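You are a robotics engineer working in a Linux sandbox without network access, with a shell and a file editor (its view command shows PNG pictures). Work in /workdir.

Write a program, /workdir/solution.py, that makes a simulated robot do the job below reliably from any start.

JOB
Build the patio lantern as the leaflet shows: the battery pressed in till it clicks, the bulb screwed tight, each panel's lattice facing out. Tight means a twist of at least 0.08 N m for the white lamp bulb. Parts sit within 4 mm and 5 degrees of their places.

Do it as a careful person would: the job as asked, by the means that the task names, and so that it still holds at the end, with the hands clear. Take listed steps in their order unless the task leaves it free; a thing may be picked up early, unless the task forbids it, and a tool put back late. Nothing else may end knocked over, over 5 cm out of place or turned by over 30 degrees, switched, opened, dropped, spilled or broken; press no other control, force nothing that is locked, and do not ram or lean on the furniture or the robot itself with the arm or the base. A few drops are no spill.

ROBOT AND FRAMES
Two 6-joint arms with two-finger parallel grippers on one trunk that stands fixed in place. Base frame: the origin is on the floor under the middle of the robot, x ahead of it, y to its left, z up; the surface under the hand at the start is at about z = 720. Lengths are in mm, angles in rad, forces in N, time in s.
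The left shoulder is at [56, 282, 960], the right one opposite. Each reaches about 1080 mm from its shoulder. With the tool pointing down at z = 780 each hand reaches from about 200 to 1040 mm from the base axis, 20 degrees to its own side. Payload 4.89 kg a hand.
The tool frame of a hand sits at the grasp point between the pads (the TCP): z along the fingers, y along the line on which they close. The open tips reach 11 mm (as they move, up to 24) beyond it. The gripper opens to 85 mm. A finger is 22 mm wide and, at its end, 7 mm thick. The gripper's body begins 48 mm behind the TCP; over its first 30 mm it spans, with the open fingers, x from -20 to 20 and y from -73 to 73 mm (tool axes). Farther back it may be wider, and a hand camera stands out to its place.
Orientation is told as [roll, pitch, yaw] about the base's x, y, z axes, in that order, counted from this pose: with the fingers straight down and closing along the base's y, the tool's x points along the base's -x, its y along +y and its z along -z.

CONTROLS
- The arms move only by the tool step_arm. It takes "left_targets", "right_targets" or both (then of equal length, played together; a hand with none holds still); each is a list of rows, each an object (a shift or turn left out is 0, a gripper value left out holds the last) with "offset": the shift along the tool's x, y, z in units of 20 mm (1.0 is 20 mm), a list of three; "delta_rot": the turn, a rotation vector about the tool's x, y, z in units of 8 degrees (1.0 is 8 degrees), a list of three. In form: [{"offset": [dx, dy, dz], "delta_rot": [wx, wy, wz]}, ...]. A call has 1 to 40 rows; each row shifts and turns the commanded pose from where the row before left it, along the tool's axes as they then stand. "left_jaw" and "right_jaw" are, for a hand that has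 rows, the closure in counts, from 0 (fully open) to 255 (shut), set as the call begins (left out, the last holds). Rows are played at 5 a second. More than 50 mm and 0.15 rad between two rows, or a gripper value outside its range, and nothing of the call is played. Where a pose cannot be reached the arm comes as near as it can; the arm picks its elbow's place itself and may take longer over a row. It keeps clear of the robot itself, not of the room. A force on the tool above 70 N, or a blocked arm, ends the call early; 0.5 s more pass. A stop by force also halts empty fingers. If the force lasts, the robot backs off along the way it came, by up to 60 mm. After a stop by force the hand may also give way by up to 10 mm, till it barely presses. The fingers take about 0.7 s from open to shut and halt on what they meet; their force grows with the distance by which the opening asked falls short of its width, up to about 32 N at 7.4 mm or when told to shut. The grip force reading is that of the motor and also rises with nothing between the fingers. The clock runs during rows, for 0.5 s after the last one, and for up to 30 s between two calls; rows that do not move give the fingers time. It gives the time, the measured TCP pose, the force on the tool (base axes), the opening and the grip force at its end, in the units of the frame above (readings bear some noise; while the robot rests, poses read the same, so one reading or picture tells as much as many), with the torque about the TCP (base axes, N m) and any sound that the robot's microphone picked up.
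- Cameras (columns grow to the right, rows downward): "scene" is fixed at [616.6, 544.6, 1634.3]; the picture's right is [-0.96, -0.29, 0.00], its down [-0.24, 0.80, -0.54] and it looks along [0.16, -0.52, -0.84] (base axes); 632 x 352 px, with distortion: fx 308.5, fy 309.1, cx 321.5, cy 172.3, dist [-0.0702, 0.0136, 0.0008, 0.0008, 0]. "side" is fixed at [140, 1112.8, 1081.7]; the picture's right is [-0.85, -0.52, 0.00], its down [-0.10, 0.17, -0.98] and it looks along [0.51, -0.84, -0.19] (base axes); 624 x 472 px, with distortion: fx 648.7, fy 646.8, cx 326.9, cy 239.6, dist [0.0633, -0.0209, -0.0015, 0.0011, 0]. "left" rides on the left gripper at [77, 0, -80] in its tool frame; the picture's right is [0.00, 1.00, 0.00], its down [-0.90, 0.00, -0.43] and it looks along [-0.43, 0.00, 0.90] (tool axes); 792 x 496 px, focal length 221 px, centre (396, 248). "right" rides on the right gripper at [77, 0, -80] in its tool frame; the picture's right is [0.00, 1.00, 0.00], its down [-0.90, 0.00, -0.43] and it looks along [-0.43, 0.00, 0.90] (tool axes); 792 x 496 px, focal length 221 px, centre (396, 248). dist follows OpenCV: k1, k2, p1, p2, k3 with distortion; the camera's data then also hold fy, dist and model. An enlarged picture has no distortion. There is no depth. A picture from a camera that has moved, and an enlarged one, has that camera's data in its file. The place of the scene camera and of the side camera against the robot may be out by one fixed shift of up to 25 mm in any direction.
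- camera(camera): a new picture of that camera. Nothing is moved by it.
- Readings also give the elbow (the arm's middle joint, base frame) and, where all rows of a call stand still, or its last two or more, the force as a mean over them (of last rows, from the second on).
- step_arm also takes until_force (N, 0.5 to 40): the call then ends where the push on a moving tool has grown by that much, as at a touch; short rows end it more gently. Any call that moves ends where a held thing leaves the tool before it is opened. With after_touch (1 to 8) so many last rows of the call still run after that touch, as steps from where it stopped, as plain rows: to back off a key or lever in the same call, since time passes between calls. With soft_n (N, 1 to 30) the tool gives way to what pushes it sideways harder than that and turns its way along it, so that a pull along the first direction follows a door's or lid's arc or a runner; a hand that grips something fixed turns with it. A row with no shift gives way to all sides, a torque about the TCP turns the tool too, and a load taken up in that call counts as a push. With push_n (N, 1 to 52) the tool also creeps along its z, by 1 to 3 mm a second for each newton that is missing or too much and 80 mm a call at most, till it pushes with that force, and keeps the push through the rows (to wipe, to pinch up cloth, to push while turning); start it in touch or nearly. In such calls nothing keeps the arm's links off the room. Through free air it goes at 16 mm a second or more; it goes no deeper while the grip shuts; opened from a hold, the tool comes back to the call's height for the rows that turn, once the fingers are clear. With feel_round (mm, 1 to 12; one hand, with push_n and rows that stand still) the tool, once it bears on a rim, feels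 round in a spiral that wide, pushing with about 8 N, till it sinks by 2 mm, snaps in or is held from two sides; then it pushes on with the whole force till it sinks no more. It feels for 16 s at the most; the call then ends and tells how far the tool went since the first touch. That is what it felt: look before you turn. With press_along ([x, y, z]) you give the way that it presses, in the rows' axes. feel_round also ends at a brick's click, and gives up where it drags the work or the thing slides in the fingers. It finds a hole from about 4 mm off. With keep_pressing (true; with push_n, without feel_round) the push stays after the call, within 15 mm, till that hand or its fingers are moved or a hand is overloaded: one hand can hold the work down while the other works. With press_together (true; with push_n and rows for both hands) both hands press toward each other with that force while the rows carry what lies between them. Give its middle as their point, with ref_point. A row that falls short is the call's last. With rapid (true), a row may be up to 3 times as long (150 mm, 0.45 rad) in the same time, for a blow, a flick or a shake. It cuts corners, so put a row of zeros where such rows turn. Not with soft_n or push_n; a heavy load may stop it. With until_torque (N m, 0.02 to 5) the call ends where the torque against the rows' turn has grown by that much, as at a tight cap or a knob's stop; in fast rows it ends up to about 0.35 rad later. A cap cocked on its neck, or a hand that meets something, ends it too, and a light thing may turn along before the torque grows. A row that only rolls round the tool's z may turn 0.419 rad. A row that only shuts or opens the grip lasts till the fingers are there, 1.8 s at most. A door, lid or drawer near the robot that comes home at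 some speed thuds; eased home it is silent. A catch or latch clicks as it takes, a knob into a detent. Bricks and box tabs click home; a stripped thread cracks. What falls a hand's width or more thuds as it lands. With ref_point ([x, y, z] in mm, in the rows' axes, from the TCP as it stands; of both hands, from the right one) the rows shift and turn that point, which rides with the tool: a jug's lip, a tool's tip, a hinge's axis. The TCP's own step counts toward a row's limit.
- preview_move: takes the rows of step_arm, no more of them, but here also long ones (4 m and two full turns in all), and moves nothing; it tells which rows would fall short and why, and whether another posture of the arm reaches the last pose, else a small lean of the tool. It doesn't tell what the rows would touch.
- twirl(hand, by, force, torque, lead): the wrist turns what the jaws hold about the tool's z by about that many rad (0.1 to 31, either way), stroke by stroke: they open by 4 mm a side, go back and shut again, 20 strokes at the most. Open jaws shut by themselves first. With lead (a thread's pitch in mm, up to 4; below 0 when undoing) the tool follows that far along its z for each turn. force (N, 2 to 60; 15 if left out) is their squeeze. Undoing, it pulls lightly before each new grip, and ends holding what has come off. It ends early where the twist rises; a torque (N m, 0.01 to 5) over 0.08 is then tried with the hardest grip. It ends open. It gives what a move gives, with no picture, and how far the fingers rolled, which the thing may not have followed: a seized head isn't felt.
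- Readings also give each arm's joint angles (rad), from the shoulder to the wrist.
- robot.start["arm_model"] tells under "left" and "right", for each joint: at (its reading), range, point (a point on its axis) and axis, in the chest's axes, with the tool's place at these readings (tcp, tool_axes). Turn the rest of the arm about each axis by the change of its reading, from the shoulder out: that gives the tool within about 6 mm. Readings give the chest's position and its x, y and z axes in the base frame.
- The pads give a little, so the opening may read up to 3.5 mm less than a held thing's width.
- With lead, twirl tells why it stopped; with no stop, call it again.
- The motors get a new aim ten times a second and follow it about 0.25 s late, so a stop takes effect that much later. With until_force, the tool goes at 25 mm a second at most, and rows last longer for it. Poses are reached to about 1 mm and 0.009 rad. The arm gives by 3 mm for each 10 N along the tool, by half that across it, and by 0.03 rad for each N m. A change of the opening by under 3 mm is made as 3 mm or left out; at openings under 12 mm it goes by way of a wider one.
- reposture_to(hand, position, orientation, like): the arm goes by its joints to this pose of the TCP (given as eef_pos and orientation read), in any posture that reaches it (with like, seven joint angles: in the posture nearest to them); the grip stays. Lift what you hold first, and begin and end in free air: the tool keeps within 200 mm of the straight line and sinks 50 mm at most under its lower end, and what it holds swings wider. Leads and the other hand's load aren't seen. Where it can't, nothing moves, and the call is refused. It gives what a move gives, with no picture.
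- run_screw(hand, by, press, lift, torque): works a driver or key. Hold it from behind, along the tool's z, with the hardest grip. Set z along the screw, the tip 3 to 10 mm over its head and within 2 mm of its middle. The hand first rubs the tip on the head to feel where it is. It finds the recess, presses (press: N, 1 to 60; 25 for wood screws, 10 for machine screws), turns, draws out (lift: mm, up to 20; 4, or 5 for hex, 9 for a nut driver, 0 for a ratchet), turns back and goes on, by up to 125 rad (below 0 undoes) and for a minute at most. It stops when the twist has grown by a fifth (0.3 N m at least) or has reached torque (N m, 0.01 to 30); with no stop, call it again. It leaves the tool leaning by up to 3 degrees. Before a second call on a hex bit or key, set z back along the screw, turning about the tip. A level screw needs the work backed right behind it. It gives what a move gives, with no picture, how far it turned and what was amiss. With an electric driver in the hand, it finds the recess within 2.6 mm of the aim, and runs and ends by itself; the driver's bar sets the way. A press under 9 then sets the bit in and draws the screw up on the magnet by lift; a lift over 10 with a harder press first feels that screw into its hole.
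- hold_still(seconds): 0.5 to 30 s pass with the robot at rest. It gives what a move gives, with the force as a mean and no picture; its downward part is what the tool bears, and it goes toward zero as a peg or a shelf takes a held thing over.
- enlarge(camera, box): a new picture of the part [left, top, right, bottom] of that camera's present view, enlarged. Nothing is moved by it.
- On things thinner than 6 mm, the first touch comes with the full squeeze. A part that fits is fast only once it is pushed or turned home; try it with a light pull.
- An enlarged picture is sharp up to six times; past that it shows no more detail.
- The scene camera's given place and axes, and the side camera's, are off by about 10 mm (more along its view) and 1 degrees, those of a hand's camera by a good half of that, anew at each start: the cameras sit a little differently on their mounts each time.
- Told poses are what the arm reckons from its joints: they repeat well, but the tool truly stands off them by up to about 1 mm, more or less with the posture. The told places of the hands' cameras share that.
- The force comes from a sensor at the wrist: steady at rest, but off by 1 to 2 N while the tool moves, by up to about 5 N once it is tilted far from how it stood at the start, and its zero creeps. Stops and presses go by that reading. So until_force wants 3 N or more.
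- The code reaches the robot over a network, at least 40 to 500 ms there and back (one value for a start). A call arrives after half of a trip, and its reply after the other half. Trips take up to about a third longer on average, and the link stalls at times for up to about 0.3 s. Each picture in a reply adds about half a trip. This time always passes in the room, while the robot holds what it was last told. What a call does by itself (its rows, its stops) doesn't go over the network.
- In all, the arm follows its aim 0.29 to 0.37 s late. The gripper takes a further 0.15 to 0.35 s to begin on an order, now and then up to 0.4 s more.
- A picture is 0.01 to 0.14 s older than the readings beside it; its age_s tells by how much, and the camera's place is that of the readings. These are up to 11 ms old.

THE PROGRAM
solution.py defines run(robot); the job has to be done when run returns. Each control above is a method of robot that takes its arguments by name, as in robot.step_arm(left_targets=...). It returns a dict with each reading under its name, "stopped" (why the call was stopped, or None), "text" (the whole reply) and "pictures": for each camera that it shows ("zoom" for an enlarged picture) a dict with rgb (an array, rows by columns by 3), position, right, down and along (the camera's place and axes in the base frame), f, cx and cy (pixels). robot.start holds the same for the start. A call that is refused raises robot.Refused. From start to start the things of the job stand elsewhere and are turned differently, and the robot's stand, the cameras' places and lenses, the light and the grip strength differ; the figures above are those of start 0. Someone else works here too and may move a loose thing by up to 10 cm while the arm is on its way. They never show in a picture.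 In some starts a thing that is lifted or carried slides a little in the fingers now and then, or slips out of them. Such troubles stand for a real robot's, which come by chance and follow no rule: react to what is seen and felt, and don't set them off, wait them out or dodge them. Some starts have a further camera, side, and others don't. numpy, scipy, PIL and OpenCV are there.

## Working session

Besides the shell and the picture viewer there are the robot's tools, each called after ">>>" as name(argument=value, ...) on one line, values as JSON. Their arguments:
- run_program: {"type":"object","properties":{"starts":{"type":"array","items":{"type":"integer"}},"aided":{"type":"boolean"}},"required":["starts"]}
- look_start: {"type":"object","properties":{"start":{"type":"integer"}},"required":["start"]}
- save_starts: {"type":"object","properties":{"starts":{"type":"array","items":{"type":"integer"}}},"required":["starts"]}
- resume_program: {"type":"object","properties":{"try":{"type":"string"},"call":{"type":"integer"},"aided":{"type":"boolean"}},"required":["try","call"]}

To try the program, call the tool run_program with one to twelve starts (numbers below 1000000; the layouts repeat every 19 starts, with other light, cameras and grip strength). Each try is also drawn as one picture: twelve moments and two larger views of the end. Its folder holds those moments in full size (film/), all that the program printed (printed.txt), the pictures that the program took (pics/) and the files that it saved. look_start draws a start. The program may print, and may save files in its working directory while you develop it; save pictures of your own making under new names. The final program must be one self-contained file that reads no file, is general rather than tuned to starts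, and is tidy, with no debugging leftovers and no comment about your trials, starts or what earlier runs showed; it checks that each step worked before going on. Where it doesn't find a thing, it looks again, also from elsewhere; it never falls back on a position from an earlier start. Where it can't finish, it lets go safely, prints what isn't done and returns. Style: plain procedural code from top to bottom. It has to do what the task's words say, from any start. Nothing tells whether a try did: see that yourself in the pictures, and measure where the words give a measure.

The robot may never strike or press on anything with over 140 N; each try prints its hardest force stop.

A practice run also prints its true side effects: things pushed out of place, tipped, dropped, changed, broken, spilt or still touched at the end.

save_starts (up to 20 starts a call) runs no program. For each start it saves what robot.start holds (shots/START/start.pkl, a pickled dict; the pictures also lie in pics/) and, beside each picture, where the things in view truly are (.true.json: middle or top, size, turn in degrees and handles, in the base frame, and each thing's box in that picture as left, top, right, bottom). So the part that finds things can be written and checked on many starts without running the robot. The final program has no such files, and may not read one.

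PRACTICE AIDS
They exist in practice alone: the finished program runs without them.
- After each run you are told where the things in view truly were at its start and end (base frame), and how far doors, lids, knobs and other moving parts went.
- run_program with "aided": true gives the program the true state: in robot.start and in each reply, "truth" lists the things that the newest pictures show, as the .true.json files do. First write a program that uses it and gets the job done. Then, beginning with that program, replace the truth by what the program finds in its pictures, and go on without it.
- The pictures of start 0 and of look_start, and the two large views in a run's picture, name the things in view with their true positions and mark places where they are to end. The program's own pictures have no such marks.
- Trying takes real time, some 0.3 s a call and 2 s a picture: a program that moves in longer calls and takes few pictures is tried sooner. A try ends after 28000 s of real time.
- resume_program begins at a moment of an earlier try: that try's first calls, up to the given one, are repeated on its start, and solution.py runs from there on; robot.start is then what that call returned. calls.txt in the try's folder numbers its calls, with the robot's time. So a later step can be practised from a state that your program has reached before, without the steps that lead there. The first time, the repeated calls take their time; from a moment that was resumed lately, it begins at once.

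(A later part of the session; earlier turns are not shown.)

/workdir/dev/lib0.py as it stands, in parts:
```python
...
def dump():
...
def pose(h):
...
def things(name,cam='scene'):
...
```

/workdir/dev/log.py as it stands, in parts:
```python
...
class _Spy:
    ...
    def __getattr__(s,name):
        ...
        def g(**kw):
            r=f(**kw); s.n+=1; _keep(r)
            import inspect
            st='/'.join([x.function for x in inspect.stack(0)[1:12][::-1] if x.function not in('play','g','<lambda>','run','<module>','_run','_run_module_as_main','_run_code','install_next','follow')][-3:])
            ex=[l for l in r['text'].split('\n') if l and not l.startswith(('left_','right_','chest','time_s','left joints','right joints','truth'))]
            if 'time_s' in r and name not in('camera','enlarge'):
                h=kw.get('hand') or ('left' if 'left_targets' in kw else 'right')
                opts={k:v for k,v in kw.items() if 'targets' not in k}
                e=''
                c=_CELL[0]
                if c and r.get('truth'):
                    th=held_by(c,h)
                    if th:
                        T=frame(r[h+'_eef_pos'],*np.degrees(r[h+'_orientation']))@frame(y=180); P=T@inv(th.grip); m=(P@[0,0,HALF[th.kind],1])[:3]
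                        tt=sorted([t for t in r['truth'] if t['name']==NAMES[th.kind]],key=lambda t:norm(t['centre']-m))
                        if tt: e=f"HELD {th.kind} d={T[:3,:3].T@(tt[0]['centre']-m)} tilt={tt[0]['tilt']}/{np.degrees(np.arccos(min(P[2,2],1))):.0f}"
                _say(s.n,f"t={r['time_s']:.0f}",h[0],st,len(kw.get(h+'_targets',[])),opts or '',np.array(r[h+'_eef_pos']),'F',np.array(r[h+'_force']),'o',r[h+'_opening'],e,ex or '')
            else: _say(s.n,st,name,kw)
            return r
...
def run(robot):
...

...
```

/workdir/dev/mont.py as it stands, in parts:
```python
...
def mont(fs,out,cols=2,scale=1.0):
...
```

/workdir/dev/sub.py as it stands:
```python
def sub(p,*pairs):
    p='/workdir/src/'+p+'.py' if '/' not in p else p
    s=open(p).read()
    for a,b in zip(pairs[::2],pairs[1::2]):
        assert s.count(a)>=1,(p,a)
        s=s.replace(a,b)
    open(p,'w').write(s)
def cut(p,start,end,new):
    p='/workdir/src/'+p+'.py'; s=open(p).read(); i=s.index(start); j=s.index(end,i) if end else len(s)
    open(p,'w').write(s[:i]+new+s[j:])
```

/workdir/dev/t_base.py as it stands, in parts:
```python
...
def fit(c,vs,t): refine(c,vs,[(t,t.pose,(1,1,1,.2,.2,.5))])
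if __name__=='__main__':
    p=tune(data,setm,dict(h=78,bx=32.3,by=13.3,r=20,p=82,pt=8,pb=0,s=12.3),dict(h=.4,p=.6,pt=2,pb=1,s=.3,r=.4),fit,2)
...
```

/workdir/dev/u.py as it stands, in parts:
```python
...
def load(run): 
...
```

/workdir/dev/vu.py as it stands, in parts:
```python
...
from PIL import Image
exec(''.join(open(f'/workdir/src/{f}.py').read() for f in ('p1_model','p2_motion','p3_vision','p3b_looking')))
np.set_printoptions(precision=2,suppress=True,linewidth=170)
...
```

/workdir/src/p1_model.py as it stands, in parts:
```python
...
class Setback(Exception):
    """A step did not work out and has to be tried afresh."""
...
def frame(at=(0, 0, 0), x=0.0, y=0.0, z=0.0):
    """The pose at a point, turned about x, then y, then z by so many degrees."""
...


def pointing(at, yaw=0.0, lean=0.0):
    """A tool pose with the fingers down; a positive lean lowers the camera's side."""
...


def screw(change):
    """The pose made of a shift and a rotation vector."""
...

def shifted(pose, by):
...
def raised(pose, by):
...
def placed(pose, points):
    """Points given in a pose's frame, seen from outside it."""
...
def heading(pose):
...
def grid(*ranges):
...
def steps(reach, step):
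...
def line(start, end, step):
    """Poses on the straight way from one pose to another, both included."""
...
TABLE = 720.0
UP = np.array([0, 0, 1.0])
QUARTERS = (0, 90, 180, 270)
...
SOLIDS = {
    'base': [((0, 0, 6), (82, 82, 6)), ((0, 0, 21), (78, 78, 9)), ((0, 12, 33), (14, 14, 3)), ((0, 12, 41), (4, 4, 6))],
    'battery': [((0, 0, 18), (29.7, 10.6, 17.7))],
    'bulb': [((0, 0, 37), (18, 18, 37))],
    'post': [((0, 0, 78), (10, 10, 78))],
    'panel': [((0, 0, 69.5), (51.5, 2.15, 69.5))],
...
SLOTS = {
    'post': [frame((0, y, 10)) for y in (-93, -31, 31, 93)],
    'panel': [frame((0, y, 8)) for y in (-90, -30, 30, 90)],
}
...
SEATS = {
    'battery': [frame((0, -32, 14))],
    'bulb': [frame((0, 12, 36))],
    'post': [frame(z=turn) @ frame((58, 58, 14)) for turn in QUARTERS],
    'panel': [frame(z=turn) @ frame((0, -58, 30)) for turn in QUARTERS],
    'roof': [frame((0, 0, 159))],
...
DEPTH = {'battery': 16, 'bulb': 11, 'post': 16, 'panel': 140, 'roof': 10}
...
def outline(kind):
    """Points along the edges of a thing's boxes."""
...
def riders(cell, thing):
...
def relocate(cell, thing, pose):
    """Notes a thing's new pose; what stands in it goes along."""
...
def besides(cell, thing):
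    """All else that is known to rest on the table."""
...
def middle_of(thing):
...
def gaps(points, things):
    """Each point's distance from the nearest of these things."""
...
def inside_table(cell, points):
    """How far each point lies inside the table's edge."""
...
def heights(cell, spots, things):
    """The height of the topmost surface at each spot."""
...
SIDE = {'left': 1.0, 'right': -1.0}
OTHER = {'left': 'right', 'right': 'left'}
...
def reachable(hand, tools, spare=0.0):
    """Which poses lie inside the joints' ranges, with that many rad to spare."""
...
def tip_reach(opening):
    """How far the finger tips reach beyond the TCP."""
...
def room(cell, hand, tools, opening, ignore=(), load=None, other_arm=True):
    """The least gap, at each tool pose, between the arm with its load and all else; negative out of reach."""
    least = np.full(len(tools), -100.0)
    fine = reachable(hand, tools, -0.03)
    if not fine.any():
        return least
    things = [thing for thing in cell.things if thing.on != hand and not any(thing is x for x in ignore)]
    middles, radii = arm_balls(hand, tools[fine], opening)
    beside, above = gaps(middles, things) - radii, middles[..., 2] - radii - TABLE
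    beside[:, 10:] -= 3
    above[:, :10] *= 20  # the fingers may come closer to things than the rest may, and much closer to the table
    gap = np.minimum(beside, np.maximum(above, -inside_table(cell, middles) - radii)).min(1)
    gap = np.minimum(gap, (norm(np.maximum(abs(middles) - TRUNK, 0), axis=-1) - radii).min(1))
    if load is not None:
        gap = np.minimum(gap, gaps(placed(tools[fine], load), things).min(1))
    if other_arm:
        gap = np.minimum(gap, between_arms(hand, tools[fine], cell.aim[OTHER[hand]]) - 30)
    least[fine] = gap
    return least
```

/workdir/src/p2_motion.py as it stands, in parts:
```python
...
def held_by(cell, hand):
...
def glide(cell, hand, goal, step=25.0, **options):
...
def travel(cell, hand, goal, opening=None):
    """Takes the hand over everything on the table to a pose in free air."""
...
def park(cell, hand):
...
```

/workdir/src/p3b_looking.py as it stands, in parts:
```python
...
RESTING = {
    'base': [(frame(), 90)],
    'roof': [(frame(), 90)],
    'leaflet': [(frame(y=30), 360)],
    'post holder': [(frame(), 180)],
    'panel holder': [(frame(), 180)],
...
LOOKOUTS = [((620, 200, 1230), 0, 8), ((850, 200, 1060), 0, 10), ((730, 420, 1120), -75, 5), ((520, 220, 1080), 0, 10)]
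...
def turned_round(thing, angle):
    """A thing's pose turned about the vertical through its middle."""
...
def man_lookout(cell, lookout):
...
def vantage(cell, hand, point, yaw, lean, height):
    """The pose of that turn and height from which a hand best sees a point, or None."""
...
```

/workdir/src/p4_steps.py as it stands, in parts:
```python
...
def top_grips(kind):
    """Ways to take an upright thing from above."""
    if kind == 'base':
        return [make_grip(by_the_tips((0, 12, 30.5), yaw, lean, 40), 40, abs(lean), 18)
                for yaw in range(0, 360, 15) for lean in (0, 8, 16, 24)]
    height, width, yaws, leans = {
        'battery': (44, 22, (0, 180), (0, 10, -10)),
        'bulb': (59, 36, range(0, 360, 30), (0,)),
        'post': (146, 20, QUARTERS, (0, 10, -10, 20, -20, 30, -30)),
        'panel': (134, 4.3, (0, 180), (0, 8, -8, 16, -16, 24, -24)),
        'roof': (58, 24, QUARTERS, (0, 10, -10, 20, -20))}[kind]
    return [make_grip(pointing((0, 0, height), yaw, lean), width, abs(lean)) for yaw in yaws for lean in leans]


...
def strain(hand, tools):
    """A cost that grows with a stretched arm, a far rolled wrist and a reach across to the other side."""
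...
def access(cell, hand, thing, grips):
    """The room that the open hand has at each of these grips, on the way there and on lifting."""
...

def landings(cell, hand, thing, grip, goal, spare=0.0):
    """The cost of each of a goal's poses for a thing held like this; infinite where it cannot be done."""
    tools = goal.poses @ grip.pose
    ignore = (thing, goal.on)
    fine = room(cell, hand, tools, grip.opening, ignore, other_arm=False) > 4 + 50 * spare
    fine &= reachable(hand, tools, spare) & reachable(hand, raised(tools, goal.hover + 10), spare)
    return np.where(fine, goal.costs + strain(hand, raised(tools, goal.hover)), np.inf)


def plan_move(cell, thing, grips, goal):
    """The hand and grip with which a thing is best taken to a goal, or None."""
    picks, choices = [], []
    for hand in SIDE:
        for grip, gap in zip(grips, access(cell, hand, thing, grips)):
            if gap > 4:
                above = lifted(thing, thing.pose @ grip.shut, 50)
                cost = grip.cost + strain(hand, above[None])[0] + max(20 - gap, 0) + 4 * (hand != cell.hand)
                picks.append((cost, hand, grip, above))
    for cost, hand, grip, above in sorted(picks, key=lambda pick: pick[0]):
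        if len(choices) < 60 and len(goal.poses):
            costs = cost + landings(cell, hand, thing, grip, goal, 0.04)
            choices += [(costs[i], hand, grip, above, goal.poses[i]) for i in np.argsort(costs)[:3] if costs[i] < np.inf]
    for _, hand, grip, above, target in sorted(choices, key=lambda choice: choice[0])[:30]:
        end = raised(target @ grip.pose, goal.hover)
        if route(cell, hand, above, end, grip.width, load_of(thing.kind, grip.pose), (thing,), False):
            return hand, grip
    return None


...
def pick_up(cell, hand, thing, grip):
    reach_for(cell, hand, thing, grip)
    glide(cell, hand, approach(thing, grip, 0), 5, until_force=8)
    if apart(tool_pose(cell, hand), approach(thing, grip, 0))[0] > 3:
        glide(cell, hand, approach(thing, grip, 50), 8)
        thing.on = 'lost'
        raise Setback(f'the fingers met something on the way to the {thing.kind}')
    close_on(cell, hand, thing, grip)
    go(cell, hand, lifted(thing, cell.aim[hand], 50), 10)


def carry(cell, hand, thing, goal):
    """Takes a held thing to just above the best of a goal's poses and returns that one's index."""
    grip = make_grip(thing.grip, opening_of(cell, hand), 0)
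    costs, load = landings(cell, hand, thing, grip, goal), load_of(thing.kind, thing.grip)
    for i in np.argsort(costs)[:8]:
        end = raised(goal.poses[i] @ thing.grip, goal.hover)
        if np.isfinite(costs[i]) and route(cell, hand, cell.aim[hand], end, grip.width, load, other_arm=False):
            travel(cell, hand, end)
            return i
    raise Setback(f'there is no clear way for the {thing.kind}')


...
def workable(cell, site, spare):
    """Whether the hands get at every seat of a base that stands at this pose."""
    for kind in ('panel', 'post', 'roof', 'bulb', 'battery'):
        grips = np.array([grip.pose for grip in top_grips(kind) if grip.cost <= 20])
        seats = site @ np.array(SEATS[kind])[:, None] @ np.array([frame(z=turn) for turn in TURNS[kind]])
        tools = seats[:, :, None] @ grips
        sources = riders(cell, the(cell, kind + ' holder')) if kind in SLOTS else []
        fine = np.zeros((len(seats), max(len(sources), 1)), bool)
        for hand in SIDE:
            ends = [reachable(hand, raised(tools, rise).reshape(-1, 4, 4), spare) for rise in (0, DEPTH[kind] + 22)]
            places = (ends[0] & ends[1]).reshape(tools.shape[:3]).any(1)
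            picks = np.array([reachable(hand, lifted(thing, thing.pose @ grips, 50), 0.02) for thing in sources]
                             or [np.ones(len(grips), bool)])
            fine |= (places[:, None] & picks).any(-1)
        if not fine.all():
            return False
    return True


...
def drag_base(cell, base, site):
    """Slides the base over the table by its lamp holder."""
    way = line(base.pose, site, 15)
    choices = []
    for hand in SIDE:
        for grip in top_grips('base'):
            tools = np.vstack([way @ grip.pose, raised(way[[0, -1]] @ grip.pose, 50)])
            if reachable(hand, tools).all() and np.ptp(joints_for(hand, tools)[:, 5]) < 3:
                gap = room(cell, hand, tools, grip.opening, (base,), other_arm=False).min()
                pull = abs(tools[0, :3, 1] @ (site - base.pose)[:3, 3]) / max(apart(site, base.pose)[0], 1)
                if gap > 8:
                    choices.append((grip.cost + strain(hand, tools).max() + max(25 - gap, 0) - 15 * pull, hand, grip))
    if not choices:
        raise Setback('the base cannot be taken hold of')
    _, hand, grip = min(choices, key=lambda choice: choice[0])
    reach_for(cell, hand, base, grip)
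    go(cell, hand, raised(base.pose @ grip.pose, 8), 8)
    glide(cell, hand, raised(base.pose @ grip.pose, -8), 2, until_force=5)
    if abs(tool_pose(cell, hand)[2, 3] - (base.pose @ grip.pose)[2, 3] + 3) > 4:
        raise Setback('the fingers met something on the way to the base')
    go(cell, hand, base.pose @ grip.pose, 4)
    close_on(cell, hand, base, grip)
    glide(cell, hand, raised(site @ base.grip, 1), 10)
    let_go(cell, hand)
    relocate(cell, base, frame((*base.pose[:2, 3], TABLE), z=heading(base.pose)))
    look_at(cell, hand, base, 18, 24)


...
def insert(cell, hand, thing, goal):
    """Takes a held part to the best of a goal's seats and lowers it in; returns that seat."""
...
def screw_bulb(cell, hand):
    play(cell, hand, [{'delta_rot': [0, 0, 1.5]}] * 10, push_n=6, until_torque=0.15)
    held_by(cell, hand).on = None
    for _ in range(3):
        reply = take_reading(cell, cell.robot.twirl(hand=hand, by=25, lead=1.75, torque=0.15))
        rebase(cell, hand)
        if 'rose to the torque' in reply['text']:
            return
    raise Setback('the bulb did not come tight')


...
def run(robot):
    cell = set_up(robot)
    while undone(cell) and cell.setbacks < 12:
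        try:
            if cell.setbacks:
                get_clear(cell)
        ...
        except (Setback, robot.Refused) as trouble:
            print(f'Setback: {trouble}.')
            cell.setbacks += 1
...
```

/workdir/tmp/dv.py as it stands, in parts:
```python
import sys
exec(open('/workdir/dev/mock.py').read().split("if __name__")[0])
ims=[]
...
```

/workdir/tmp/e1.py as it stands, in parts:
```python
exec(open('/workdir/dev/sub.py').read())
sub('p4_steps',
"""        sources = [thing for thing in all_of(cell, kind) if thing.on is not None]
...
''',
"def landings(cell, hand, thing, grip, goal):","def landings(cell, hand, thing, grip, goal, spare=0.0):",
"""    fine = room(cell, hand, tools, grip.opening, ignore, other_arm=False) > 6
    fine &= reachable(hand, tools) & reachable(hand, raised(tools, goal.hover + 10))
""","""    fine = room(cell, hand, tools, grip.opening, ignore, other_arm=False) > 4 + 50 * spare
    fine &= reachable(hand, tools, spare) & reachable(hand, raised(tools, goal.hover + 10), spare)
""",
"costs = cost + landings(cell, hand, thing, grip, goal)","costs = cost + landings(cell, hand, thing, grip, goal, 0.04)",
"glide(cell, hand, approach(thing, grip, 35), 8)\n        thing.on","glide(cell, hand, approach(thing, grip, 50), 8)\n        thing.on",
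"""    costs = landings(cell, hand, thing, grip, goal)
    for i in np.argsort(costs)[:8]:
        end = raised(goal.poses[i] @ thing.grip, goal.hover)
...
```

```bash
cd /workdir && cat > dev/mk_layouts.py <<'EOF'
exec(open('/workdir/dev/vu.py').read())
import re
L={}
for d in sorted(glob.glob('runs/0[12]*_start*'),reverse=True):
    k=int(d.split('start')[1])%19
    if k in L: continue
    for f in sorted(glob.glob(d+'/v0*.pkl'))[15:40]:
        c=pickle.load(open(f,'rb'))[0]
        if all(t.on!='lost' for t in c.things) and len(c.calibrated)==2 and len(c.table)>3 and all(t.pose[2,3]>700 for t in c.things):
            L[k]=(c.table,[(t.kind,t.pose) for t in c.things]); break
print(sorted(L)); pickle.dump(L,open('dev/layouts.pkl','wb'))
EOF
python3 dev/mk_layouts.py
cat > dev/mock.py <<'EOF'
# kinematic mock: belief = truth; checks planning and code paths.  usage: mock.py scenario seeds
import sys,pickle,time,traceback,inspect
exec(compile(''.join(open(f'/workdir/src/{f}.py').read() for f in ('p1_model','p2_motion','p3_vision','p3b_looking','p4_steps')),'/workdir/tmp/mock_src.py','exec'))
open('/workdir/tmp/mock_src.py','w').write(''.join(open(f'/workdir/src/{f}.py').read() for f in ('p1_model','p2_motion','p3_vision','p3b_looking','p4_steps')))
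np.set_printoptions(precision=0,suppress=True,linewidth=170)
LAY=pickle.load(open('/workdir/dev/layouts.pkl','rb')); G=SimpleNamespace(); _pr=print
def print(*a): G.log.append(' '.join(map(str,a)))
class Robot:
    class Refused(Exception): pass
    def __init__(s):
        s.T={'left':pointing((650,268,1033)),'right':pointing((681,-283,1020))}; s.o={'left':85.,'right':85.}; s.t=0; s.w=0; s.start=s.read()
    def read(s,stop=None,text=''):
        r={'stopped':stop,'text':text}
        for h in SIDE:
            r[h+'_eef_pos']=s.T[h][:3,3].copy(); r[h+'_orientation']=Rotation.from_matrix((s.T[h]@frame(y=180))[:3,:3]).as_euler('xyz'); r[h+'_opening']=s.o[h]
        return r
    def step_arm(s,**k):
        h='left' if 'left_targets' in k else 'right'; c=G.cell; th=held_by(c,h); s.t+=1+.2*len(k[h+'_targets'])
        assert 1<=len(k[h+'_targets'])<=40
        if h+'_jaw' in k: s.o[h]=max(85*(1-k[h+'_jaw']/255),s.w if k[h+'_jaw']==255 else 0)
        for r in k[h+'_targets']:
            d=np.r_[np.array(r.get('offset',[0,0,0]))*20,np.radians(8)*np.array(r.get('delta_rot',[0,0,0]))]
            if norm(d[:3])>50 or norm(d[3:])>(.419 if not d[:5].any() else .15): raise s.Refused('row too long')
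            T=s.T[h]@screw(d)
            if not reachable(h,T[None],-.035)[0]: return s.read(None,'out of reach')
            s.T[h]=T
            if th and G.drop and G.drop(c,h,th,T): s.o[h]=0; return s.read()
            if k.get('until_force',99)<6 and 'line_up' not in [f.function for f in inspect.stack(0)[:6]]:
                if th: p=placed(T@inv(th.grip),outline(th.kind)); o=[x for x in besides(c,th)]
                else: p=placed(T,np.array([(0,y*(s.o[h]/2+3),tip_reach(s.o[h])) for y in(1,-1)]))+(0,0,1.5); o=c.things
                if (p[:,2]-heights(c,p,o)).min()<0: return s.read('force')
        return s.read(None,'heard' if 'push_n' in k else '')
    def twirl(s,**k): return s.read(None,'rose to the torque')
def true_pose(t):
    if t.number in G.true: relocate(G.cell,t,G.true.pop(t.number))
def find(cell,things,hands=None):
    for t in things:
        if t.on=='lost':
            if t.kind in SEATS and not held_by(cell,cell.hand):
                park(cell,OTHER[cell.hand]); spot=middle_of(t)*(1,1,0)+(TABLE+50)*UP; n=0
                for yaw,lean,height in ((-70,25,1020),(0,28,1020),(70,25,1020),(0,-5,1060)):
                    tool=vantage(cell,cell.hand,spot,yaw*SIDE[cell.hand],lean,height)
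                    if tool is not None: travel(cell,cell.hand,tool); n+=1
                if n<3: print('views',n)
            else: man_lookout(cell,LOOKOUTS[0])
            true_pose(t); t.on=None
def survey(cell): find(cell,[t for t in cell.things if t.on=='lost' and not t.tries])
def look_at(cell,hand,thing,*a):
    m=thing.on or thing
    if G.mover: G.mover(cell,m)
    if m.number in G.true: m.on='lost'; raise Setback(f'the {m.kind} is not where it was')
def look_at_load(cell,hand,thing,host=None):
    if host:
        if cell.watcher is None: print('no watcher',thing.kind)
        look_at(cell,hand,host)
def look_with_both(*a): return [1,1]
def lower_in(cell,hand,thing,host,seat): return glide(cell,hand,host.pose@seat@thing.grip,5)
_co=close_on
def close_on(cell,hand,thing,grip):
    cell.robot.w=grip.width-.5; G.z0=cell.aim[hand][2,3]; _co(cell,hand,thing,grip); G.picks.append(thing.kind); G.fresh=True
_su=set_up
def set_up(robot):
    c=G.cell=_su(robot); c.table,th=LAY[G.layout]; c.calibrated=set(SIDE)
    for t,(k,P) in zip(c.things,th):
        t.pose=P.copy()
        if t.on=='lost': t.on=None
    return c
_sl=slide
def slide(*a): print('slide'); _sl(*a)
def rest(c,t,P):
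    p=placed(P,outline(t.kind)); return raised(P,-(p[:,2]-heights(c,p,besides(c,t))).min())
def fallen(c,t,P,rng):
    """a flat pose near where it fell, not straddling anything"""
    for _ in range(300):
        A=RESTING[t.kind][0][0] if t.kind!='roof' else frame()
        if t.kind=='panel' and rng.random()<.5: A=frame(y=180)@A
        at=P[:3,3]*(1,1,0)+np.r_[rng.normal(0,{'roof':8,'battery':20,'bulb':50}.get(t.kind,70),2),0]
        if t.kind=='panel':
            at=P[:3,3]*(1,1,0)+P[:3,1]*rng.choice([-1,1])*rng.uniform(70,95)+np.r_[rng.normal(0,12,2),0]; yaw=heading(P)+rng.normal(0,10)+180*rng.integers(2)
        else: yaw=rng.uniform(0,360)
        Q=rest(c,t,frame(at,z=yaw)@A); o=SimpleNamespace(kind=t.kind,pose=Q); m=middle_of(o); low=placed(Q,outline(t.kind))[:,2].min()
        if low>TABLE+40 or inside_table(c,m)<10: continue
        if abs(heights(c,m[None],besides(c,t))[0]-low)<1: return Q
        if t.kind in SLOTS:   # ramp
            p=placed(Q,outline(t.kind)); on=p[abs(heights(c,p,besides(c,t))-p[:,2])<1]; d=(on.mean(0)-m)*(1,1,0); d/=norm(d)+1e-9
            if t.kind=='post': d=Q[:3,2]*np.sign(Q[:3,2]@d)
            piv=on[np.argmin(on@d)]; L=((piv-p)@d).max()
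            if L>60:
                ax=np.cross(d,UP); return frame(piv)@screw(np.r_[0,0,0,ax*np.arcsin((low-TABLE)/L)])@frame(-piv)@Q
    return None
def one(scen,seed):
    rng=np.random.default_rng(seed); G.layout=sorted(LAY)[seed%len(LAY)]; G.log=[]; G.true={}; G.picks=[]; G.drop=G.mover=None; R=Robot()
    if scen.startswith('drop'):
        kinds=scen.split(':')[1].split(','); kind=kinds[rng.integers(len(kinds))]; nth=rng.integers(1,{'post':5,'panel':5,'roof':2}.get(kind,3))
        def drop(c,h,t,T):
            if t.kind==kind and G.picks.count(kind)==nth and T[2,3]>G.z0+35:
                G.drop=None; Q=fallen(c,t,T@inv(t.grip),rng)
                if Q is None: print('no fall'); return False
                G.true[t.number]=Q; print(f'DROP {kind}#{nth} at {middle_of(SimpleNamespace(kind=kind,pose=Q))}'); return True
        G.drop=drop
    if scen.startswith('move'):
        kind=scen.split(':')[1]; skip=[int(scen.split(':')[2]) if scen.count(':')>1 else 0]
        def mover(c,t):
            if t.kind==kind:
                skip[0]-=1
                if skip[0]>=0: return
                for _ in range(200):
                    a=rng.uniform(0,360); Q=shifted(turned_round(t,rng.uniform(-20,20)),frame(z=a)[:3,0]*rng.uniform(60,100))
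                    p=placed(Q,outline(t.kind))
                    if gaps(placed(line(t.pose,Q,20)[1:],outline(t.kind)),[o for o in besides(c,t) if o.on is not t]).min()>5 and inside_table(c,p).min()>10: break
                else: print('no move'); Q=t.pose
                G.mover=None; G.true[t.number]=Q; print(f'MOVE {kind} {t.pose[:2,3]}->{Q[:2,3]}')
        G.mover=mover
    t0=time.process_time()
    try: run(R)
    except Exception: G.log.append('CRASH '+traceback.format_exc()[-700:])
    out=[]; 
    for l in G.log:
        l=l.replace('Setback: ','')
        if out and out[-1][0]==l: out[-1][1]+=1
        else: out.append([l,1])
    ok='built' in G.log[-1]
    if not ok or VERB: _pr(scen,seed,'L',G.layout,f'{R.t:.0f}s cpu {time.process_time()-t0:.0f} picks {len(G.picks)}',' '.join(l+(f' x{n}' if n>1 else '') for l,n in out)[:900],flush=True)
    return ok
if __name__=='__main__':
    VERB='-v' in sys.argv; r=[one(sys.argv[1],s) for s in eval(sys.argv[2])]; _pr(sys.argv[1],sum(r),'of',len(r))
EOF
OMP_NUM_THREADS=1 timeout 500 python3 dev/mock.py none 'range(3)' -v
```

```text
[0, 1, 2, 3, 4, 5, 6, 7, 8, 9, 10, 11, 12, 13, 14, 15, 16, 17, 18]
none 0 L 0 536s cpu 3 picks 14 The lantern is built.
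none 1 L 1 504s cpu 2 picks 13 The lantern is built.
none 2 L 2 549s cpu 3 picks 15 The lantern is built.
none 3 of 3
```

```bash
cd /workdir && export OMP_NUM_THREADS=1 OPENBLAS_NUM_THREADS=1; (for s in none move:base move:battery move:bulb move:roof; do timeout 250 python3 dev/mock.py $s 'range(19)'; done > tmp/a.txt 2>&1 & for s in "move:post holder" "move:panel holder" move:base:3 drop:battery,bulb ; do timeout 250 python3 dev/mock.py "$s" 'range(19)'; done > tmp/b.txt 2>&1; wait); cut -c1-420 tmp/a.txt tmp/b.txt
```

```text
none 9 L 9 477s cpu 22 picks 2 the fingers met something on the way to the base. x12 Not fitted: battery, bulb, post, post, post, post, panel, panel, panel, panel, roof.
none 18 of 19
move:base 13 L 13 461s cpu 17 picks 1 MOVE base [829. -26.]->[921. -35.] the base is not where it was. the fingers met something on the way to the base. x2 views 2 the fingers met something on the way to the base. x3 views 2 the fingers met something on the way to the base. x3 views 2 the fingers met something on the way to the base. x3 Not fitted: battery, bulb, post, post, post, post, panel, panel, panel, panel, ro
move:base 18 of 19
move:battery 9 L 9 492s cpu 22 picks 2 MOVE battery [666. 123.]->[726.  61.] the battery is not where it was. the fingers met something on the way to the base. x11 Not fitted: battery, bulb, post, post, post, post, panel, panel, panel, panel, roof.
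move:battery 18 of 19
move:bulb 9 L 9 477s cpu 22 picks 2 the fingers met something on the way to the base. x12 Not fitted: battery, bulb, post, post, post, post, panel, panel, panel, panel, roof.
move:bulb 18 of 19
move:roof 9 L 9 496s cpu 22 picks 2 MOVE roof [688. -90.]->[ 705. -185.] the roof is not where it was. the fingers met something on the way to the base. x11 Not fitted: battery, bulb, post, post, post, post, panel, panel, panel, panel, roof.
move:roof 18 of 19
move:post holder 9 L 9 477s cpu 22 picks 2 the fingers met something on the way to the base. x12 Not fitted: battery, bulb, post, post, post, post, panel, panel, panel, panel, roof.
move:post holder 18 of 19
move:panel holder 0 L 0 791s cpu 6 picks 20 MOVE panel holder [897. 348.]->[953. 324.] the panel holder is not where it was. no hand can take the panel to its seat. x11 Not fitted: panel, panel, panel, panel, roof.
move:panel holder 9 L 9 477s cpu 22 picks 2 the fingers met something on the way to the base. x12 Not fitted: battery, bulb, post, post, post, post, panel, panel, panel, panel, roof.
move:panel holder 15 L 15 816s cpu 6 picks 20 MOVE panel holder [850. 176.]->[913. 195.] the panel holder is not where it was. no hand can take the panel to its seat. x11 Not fitted: panel, panel, panel, panel, roof.
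move:panel holder 16 of 19
move:base:3 12 L 12 384s cpu 9 picks 6 MOVE base [749. -47.]->[ 800. -111.] the base is not where it was. the base cannot be taken hold of. x11 Not fitted: bulb, post, post, post, post, panel, panel, panel, panel, roof.
move:base:3 18 of 19
drop:battery,bulb 9 L 9 477s cpu 22 picks 2 the fingers met something on the way to the base. x12 Not fitted: battery, bulb, post, post, post, post, panel, panel, panel, panel, roof.
drop:battery,bulb 18 of 19
```

```bash
cd /workdir && python3 - <<'EOF'
exec(open('/workdir/dev/sub.py').read())
sub('/workdir/dev/mock.py',"np.array([(0,y*(s.o[h]/2+3),tip_reach(s.o[h])) for y in(1,-1)])","np.array([(x,y*(s.o[h]/2+3),tip_reach(s.o[h])) for y in(1,-1) for x in (11,-11)])")
EOF
grep -H -E "not where|keep still" runs/01[2-9]*/printed.txt | sed 's/runs.//; s/.printed.txt:Setback://' | uniq -c | head -50; ls runs/017_start0 | grep -v "^v0" | tr '\n' ' '
```

```text
      2 012_start1/printed.txt:SETBACK the battery is not where it was
      2 012_start4/printed.txt:SETBACK the base is not where it was
      1 012_start5/printed.txt:SETBACK the battery is not where it was
      1 014_start0 the battery is not where it was.
      1 014_start7 the base is not where it was.
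      2 015_start11 the base is not where it was.
      1 015_start3 the battery is not where it was.
      3 015_start3 the base is not where it was.
      2 015_start7 the bulb is not where it was.
      1 015_start9 the bulb is not where it was.
      3 015_start9 the base is not where it was.
      1 016_start3 the base did not keep still.
      1 017_start0 the base is not where it was.
      1 017_start1 the base did not keep still.
      2 017_start6 the base did not keep still.
      1 017_start8 the post holder is not where it was.
      1 017_start9 the base is not where it was.
      1 018_start0 the battery is not where it was.
      1 018_start14 the panel does not keep still.
      1 018_start15 the panel holder is not where it was.
      1 018_start15 the panel is not where it was.
      1 018_start18 the roof is not where it was.
      1 018_start21 the battery is not where it was.
      1 019_start7 the base is not where it was.
calls.txt film film.png pics printed.txt solution.py trace.txt 
```

```bash
cd /workdir && export OMP_NUM_THREADS=1 OPENBLAS_NUM_THREADS=1; python3 - <<'EOF'
exec(open('/workdir/dev/sub.py').read())
sub('p4_steps',"'post': (146, 20, QUARTERS, (0, 10, -10, 20, -20, 30, -30)),","'post': (146, 20, QUARTERS, steps(40, 10)),",
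"'panel': (134, 4.3, (0, 180), (0, 8, -8, 16, -16, 24, -24)),","'panel': (134, 4.3, (0, 180), steps(40, 8)),",
"'roof': (58, 24, QUARTERS, (0, 10, -10, 20, -20))}[kind]","'roof': (58, 24, QUARTERS, steps(20, 10))}[kind]",
"""                gap = room(cell, hand, tools, grip.opening, (base,), other_arm=False).min()
""","""                gap = min(room(cell, hand, tools[:1], grip.opening, (base,), other_arm=False)[0],
                          room(cell, hand, tools, grip.opening, (base, *riders(cell, base)), other_arm=False).min())
""")
EOF
(for s in none move:base move:base:3 "move:post holder"; do timeout 280 python3 dev/mock.py "$s" 'range(19,57)'; done > tmp/a.txt 2>&1 & for s in  "move:panel holder" drop:post drop:panel  ; do timeout 280 python3 dev/mock.py "$s" 'range(38)'; done > tmp/b.txt 2>&1; wait); cut -c1-330 tmp/a.txt tmp/b.txt
```

```text
none 38 of 38
move:base 36 L 17 822s cpu 8 picks 21 MOVE base [845. -20.]->[885.  67.] the base is not where it was. no hand can take the panel to its seat. x12 Not fitted: panel, panel, panel, panel, roof.
move:base 37 of 38
move:base:3 38 of 38
move:post holder 38 of 38
move:panel holder 0 L 0 791s cpu 6 picks 20 MOVE panel holder [897. 348.]->[953. 324.] the panel holder is not where it was. no hand can take the panel to its seat. x11 Not fitted: panel, panel, panel, panel, roof.
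move:panel holder 21 L 2 806s cpu 7 picks 21 MOVE panel holder [877. 283.]->[961. 336.] the panel holder is not where it was. no hand can take the panel to its seat. x11 Not fitted: panel, panel, panel, panel, roof.
move:panel holder 36 of 38
/workdir/tmp/mock_src.py:312: RuntimeWarning: invalid value encountered in sqrt
  return 24.3 - 57 * (1 - np.sqrt(1 - (opening / 114 - 0.104) ** 2))
drop:post 18 L 18 514s cpu 3 picks 8 DROP post#4 at [ 855. -346.  730.] the post slipped out of the fingers. the post could not be stood up. x11 Not fitted: post, panel, panel, panel, panel, roof.
drop:post 19 L 0 592s cpu 4 picks 9 DROP post#3 at [ 976. -239.  749.] the post slipped out of the fingers. the post could not be stood up. x15 Not fitted: post, panel, panel, panel, panel, roof.
drop:post 20 L 1 496s cpu 3 picks 8 DROP post#4 at [ 988. -192.  730.] the post slipped out of the fingers. the post could not be stood up. x11 Not fitted: post, panel, panel, panel, panel, roof.
drop:post 21 L 2 617s cpu 4 picks 10 DROP post#2 at [1041. -355.  730.] the post slipped out of the fingers. the post could not be stood up. x15 Not fitted: post, panel, panel, panel, panel, roof.
drop:post 34 of 38
drop:panel 6 L 6 719s cpu 26 picks 12 DROP panel#2 at [855. 226. 746.] the panel slipped out of the fingers. the panel cannot be got hold of. x15 Not fitted: panel, roof.
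drop:panel 14 L 14 777s cpu 10 picks 14 DROP panel#1 at [684. 139. 741.] the panel slipped out of the fingers. the panel cannot be got hold of. x15 Not fitted: panel, roof.
drop:panel 18 L 18 761s cpu 15 picks 15 no hand can take the panel to its seat. x3 DROP panel#4 at [898. 101. 736.] the panel slipped out of the fingers. the panel cannot be got hold of. x12 Not fitted: panel, roof.
drop:panel 21 L 2 747s cpu 9 picks 14 DROP panel#2 at [839. 168. 738.] the panel slipped out of the fingers. the panel cannot be got hold of. x15 Not fitted: panel, roof.
drop:panel 23 L 4 716s cpu 20 picks 13 DROP panel#1 at [663. 101. 737.] the panel slipped out of the fingers. the panel cannot be got hold of. x15 Not fitted: panel, roof.
drop:panel 27 L 8 728s cpu 9 picks 13 DROP panel#1 at [781.  68. 738.] the panel slipped out of the fingers. the panel cannot be got hold of. x15 Not fitted: panel, roof.
```

```bash
cd /workdir && export OMP_NUM_THREADS=1 OPENBLAS_NUM_THREADS=1; timeout 280 python3 dev/mock.py none 'range(19)' -v | grep -v "picks [0-9]* The lantern"; cat > tmp/d1.py <<'EOF'
import sys; A=sys.argv[1:]; __name__='x'
exec(open('/workdir/dev/mock.py').read()); VERB=True
_pm=plan_move; N=[0]
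def plan_move(cell,thing,grips,goal):
    r=_pm(cell,thing,grips,goal)
    if not r and N[0]<1:
        N[0]+=1; _pr('thing',thing.kind,thing.pose[:3,3],heading(thing.pose),'goal',goal.poses[0][:3,3],heading(goal.poses[0]))
        for t in cell.things[:5]: _pr(t.kind,t.pose[:3,3],round(heading(t.pose)))
        for h in SIDE:
            a=access(cell,h,thing,grips); _pr(h,'access',a)
            T=np.array([goal.poses[0]@g.pose for g in grips]); _pr(' room',room(cell,h,T,grips[0].opening,(thing,goal.on),other_arm=False)); _pr(' reach',1*reachable(h,raised(T,goal.hover+10),.04),1*reachable(h,raised(T,goal.hover+10),0))
    return r
one(A[0],int(A[1]))
EOF
python3 tmp/d1.py none 18; python3 tmp/d1.py move:base 36;  python3 tmp/d1.py "move:panel holder" 0
```

```text
none 18 L 18 677s cpu 4 picks 17 no hand can take the panel to its seat. x4 The lantern is built.
none 19 of 19
thing panel [868. 196. 728.] 11.681005402534078 goal [843.  26. 750.] 114.88823188705763
base [790.   2. 720.] -155
leaflet [967.  77. 720.] 4
panel holder [849. 285. 720.] 12
post holder [ 893. -310.  720.] -153
roof [ 684. -310.  720.] 72
left access [-100. -100. -100. -100.   23.   23.   23.   22.   20.   18.   15.   15.   18.   20.   22.   23.   23.   23. -100. -100. -100. -100.]
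 room [  17.   22.   27.   32.   35.   34.   33. -100. -100. -100. -100. -100. -100. -100. -100.   33.   34.   35.   32.   27.   22.   17.]
 reach [1 1 1 1 0 0 0 0 0 0 0 0 0 0 0 0 0 0 1 1 1 1] [1 1 1 1 1 0 0 0 0 0 0 0 0 0 0 0 0 1 1 1 1 1]
right access [-100. -100. -100. -100. -100. -100. -100. -100. -100. -100.   15.   15. -100. -100. -100. -100. -100. -100. -100. -100. -100. -100.]
 room [-100. -100. -100. -100.   35.   34.   33.   32.   27.   22.   17.   17.   22.   27.   32.   33.   34.   35. -100. -100. -100. -100.]
 reach [0 0 0 0 0 0 0 0 0 0 0 0 0 0 0 0 0 0 0 0 0 0] [0 0 0 0 0 0 0 0 0 0 0 0 0 0 0 0 0 0 0 0 0 0]
none 18 L 18 677s cpu 4 picks 17 no hand can take the panel to its seat. x4 The lantern is built.
thing panel [832. 222. 728.] -15.1895987114637 goal [841.  45. 750.] 80.16912489698956
base [784.  55. 720.] -10
leaflet [1036.  -39.  720.] 3
panel holder [856. 309. 720.] -15
post holder [ 924. -274.  720.] -160
roof [ 704. -336.  720.] 24
left access [-100. -100. -100.   22.   23.   23.   23.   22.   20.   18.   15.   15.   18.   20.   22.   23. -100. -100. -100. -100. -100. -100.]
 room [  17.   22.   27.   32.   35.   36.   35.   32.   27. -100. -100. -100. -100.   27.   32.   35.   36.   35.   32.   27.   22.   17.]
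 reach [1 1 1 0 0 0 0 0 0 0 0 0 0 0 0 0 0 0 0 1 1 1] [1 1 1 1 0 0 0 0 0 0 0 0 0 0 0 0 0 0 1 1 1 1]
right access [-100. -100. -100. -100. -100. -100. -100. -100. -100. -100. -100. -100. -100. -100. -100. -100. -100. -100. -100. -100. -100. -100.]
 room [-100. -100. -100. -100. -100. -100.   35.   32.   27.   22.   17.   17.   22.   27.   32.   35. -100. -100. -100. -100. -100. -100.]
 reach [0 0 0 0 0 0 0 0 1 1 1 1 1 1 0 0 0 0 0 0 0 0] [0 0 0 0 0 0 0 0 1 1 1 1 1 1 0 0 0 0 0 0 0 0]
move:base 36 L 17 822s cpu 9 picks 21 MOVE base [845. -20.]->[885.  67.] the base is not where it was. no hand can take the panel to its seat. x12 Not fitted: panel, panel, panel, panel, roof.
thing panel [940. 234. 728.] -7.85987867479234 goal [837. 110. 750.] 116.18956308608263
base [785.  85. 720.] -154
leaflet [1031.   40.  720.] -1
panel holder [953. 324. 720.] -8
post holder [ 911. -237.  720.] 172
roof [ 689. -294.  720.] 5
left access [-100. -100. -100. -100. -100. -100.   23.   22.   20.   18.   15. -100. -100. -100. -100. -100. -100. -100. -100. -100. -100. -100.]
 room [  17.   22.   27.   32.   35.   36.   35.   32. -100. -100. -100. -100. -100. -100.   32.   35.   36.   35.   32.   27.   22.   17.]
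 reach [1 1 1 1 1 1 0 0 0 0 0 0 0 0 0 0 1 1 1 1 1 1] [1 1 1 1 1 1 0 0 0 0 0 0 0 0 0 0 1 1 1 1 1 1]
right access [-100. -100. -100. -100. -100. -100. -100. -100. -100. -100. -100. -100. -100. -100. -100. -100. -100. -100. -100. -100. -100. -100.]
 room [-100. -100. -100. -100. -100. -100. -100. -100. -100. -100. -100. -100. -100. -100. -100. -100. -100. -100. -100. -100. -100. -100.]
 reach [0 0 0 0 0 0 0 0 0 0 0 0 0 0 0 0 0 0 0 0 0 0] [0 0 0 0 0 0 0 0 0 0 0 0 0 0 0 0 0 0 0 0 0 0]
move:panel holder 0 L 0 791s cpu 6 picks 20 MOVE panel holder [897. 348.]->[953. 324.] the panel holder is not where it was. no hand can take the panel to its seat. x11 Not fitted: panel, panel, panel, panel, roof.
```

```bash
cd /workdir && cat > dev/moves.py <<'EOF'
import sys,glob,pickle,re,numpy as np
from types import SimpleNamespace
N={'base':'lantern base','battery':'green battery pack','bulb':'white lamp bulb','roof':'lantern roof','post holder':'post holder','panel holder':'panel holder'}
for d in sorted(sum([glob.glob(f'runs/{g}') for g in sys.argv[1].split(',')],[])):
    try: txt=open(d+'/trace.txt').read().split('\n')
    except: continue
    for i,l in enumerate(txt):
        m=re.match(r'>>> Setback: the (.*?) (is not where|did not keep|does not keep)',l)
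        if m and m[1] in N:
            n=int([x for x in txt[:i] if x[:1].isdigit()][-1].split()[0]); fs=sorted(glob.glob(d+'/v0*.pkl')); h=[]
            for f in fs:
                k=int(f[-8:-4])
                if k>n+25: break
                if k>n-400:
                    t=pickle.load(open(f,'rb'))[3].get(N[m[1]])
                    if t and (not h or np.linalg.norm(np.subtract(h[-1][1],t[0]['centre']))>3): h.append((k,[int(x) for x in t[0]['centre']],int(t[0]['yaw'])))
            print(d[5:],m[1],n,h[-4:]); break
EOF
python3 dev/moves.py '01[6-9]*' | cut -c1-220
```

```text
016_start3 base 17 [(3, [754, 47, 743], 86)]
017_start0 base 402 [(3, [859, 39, 743], -154), (67, [801, 53, 743], -150)]
017_start1 base 17 [(3, [711, 26, 743], 26)]
017_start6 base 15 [(3, [735, 74, 743], -171)]
017_start8 post holder 170 [(13, [848, -363, 737], 21)]
017_start9 base 94 [(3, [918, -27, 743], 161), (94, [919, 59, 743], 160), (116, [819, 40, 743], 150)]
018_start0 battery 117 [(3, [652, 397, 731], 61), (85, [669, 328, 763], -30), (91, [672, 332, 738], -30), (117, [714, 383, 738], -29)]
018_start15 panel holder 464 [(65, [850, 175, 734], -30)]
018_start18 roof 487 [(89, [683, -308, 748], -109), (487, [680, -408, 748], -98), (512, [790, 2, 939], -66)]
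018_start21 battery 134 [(3, [626, -42, 731], -123), (67, [671, -150, 764], -150), (73, [671, -151, 738], -150), (110, [731, 34, 757], -93)]
019_start7 base 59 [(3, [799, 32, 743], 75), (59, [728, 49, 743], 80), (79, [725, 33, 743], 89)]
```

```bash
cd /workdir && export OMP_NUM_THREADS=1 OPENBLAS_NUM_THREADS=1; python3 - <<'EOF'
exec(open('/workdir/dev/sub.py').read())
cut('p4_steps','def landings(','def plan_move(','''def landings(cell, hand, thing, grip, goal):
    """The cost of each of a goal's poses for a thing held like this; infinite where it cannot be done."""
    tools = goal.poses @ grip.pose
    gap = room(cell, hand, tools, grip.opening, (thing, goal.on), other_arm=False)
    fine, easy = [(gap > least) & reachable(hand, tools, spare) & reachable(hand, raised(tools, goal.hover + 5), spare)
                  for least, spare in ((4, 0), (8, 0.05))]
    return np.where(fine, goal.costs + strain(hand, raised(tools, goal.hover)) + 40 * ~easy, np.inf)


''')
sub('p4_steps',"landings(cell, hand, thing, grip, goal, 0.04)","landings(cell, hand, thing, grip, goal)","for rise in (0, DEPTH[kind] + 22)]","for rise in (0, DEPTH[kind] + 27)]")
EOF
cat > dev/plot.py <<'EOF'
def plot(cell,title='',extra=()):
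    im=np.full((520,760,3),255,np.uint8); px=lambda p:np.int32(np.c_[380-p[:,1]*.58,520-(p[:,0]-390)*.58])
    E=cell.table; E=E[np.argsort(np.arctan2(E[:,1],E[:,0]))]
    cv2.polylines(im,[px(np.array([np.linalg.solve(np.array([a[:2],b[:2]]),-np.array([a[2],b[2]])) for a,b in zip(E,np.roll(E,1,0))]))],True,(160,110,40))
    for t in sorted(cell.things,key=lambda t:t.on is None and t.kind in SLOTS):
        for m,h in SOLIDS[t.kind]:
            p=placed(t.pose,m+grid((-1,1),(-1,1),(-1,1))*h); col=(255,0,0) if t.on in(None,'lost') and t.kind in SLOTS else (0,0,0) if t.on is None else (0,0,255)
            cv2.polylines(im,[cv2.convexHull(px(p))],True,col)
    for p in extra: cv2.polylines(im,[cv2.convexHull(px(p))],True,(0,160,0))
    cv2.putText(im,title,(5,20),0,.6,(0,0,0)); return im
EOF
cat > tmp/d2.py <<'EOF'
import sys; A=sys.argv[1:]; __name__='x'
exec(open('/workdir/dev/mock.py').read()); exec(open('/workdir/dev/plot.py').read()); VERB=False; ims=[]
sys.path.insert(0,'/workdir/dev'); from mont import mont
for s in eval(A[1]):
    if not one(A[0],s): ims.append(plot(G.cell,f'{A[0]} {s}'))
if ims: mont(ims[:9],'/workdir/tmp/m.png',3,.62)
EOF
python3 tmp/d2.py drop:post 'range(76)' 2>&1 | cut -c1-200
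```

```text
/workdir/tmp/mock_src.py:312: RuntimeWarning: invalid value encountered in sqrt
  return 24.3 - 57 * (1 - np.sqrt(1 - (opening / 114 - 0.104) ** 2))
drop:post 18 L 18 514s cpu 4 picks 8 DROP post#4 at [ 855. -346.  730.] the post slipped out of the fingers. the post could not be stood up. x11 Not fitted: post, panel, panel, panel, panel, roof.
drop:post 19 L 0 588s cpu 5 picks 9 DROP post#3 at [ 976. -239.  749.] the post slipped out of the fingers. the post could not be stood up. x15 Not fitted: post, panel, panel, panel, panel, roof.
drop:post 20 L 1 496s cpu 3 picks 8 DROP post#4 at [ 988. -192.  730.] the post slipped out of the fingers. the post could not be stood up. x11 Not fitted: post, panel, panel, panel, panel, roof.
drop:post 21 L 2 617s cpu 5 picks 10 DROP post#2 at [1041. -355.  730.] the post slipped out of the fingers. the post could not be stood up. x15 Not fitted: post, panel, panel, panel, panel, roof.
drop:post 59 L 2 546s cpu 14 picks 10 DROP post#4 at [1063. -218.  730.] the post slipped out of the fingers. the post could not be stood up. x11 Not fitted: post, panel, panel, panel, panel, roof.
drop:post 63 L 6 544s cpu 4 picks 8 DROP post#2 at [1027. -254.  730.] the post slipped out of the fingers. the post could not be stood up. x15 Not fitted: post, panel, panel, panel, panel, roof.
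```

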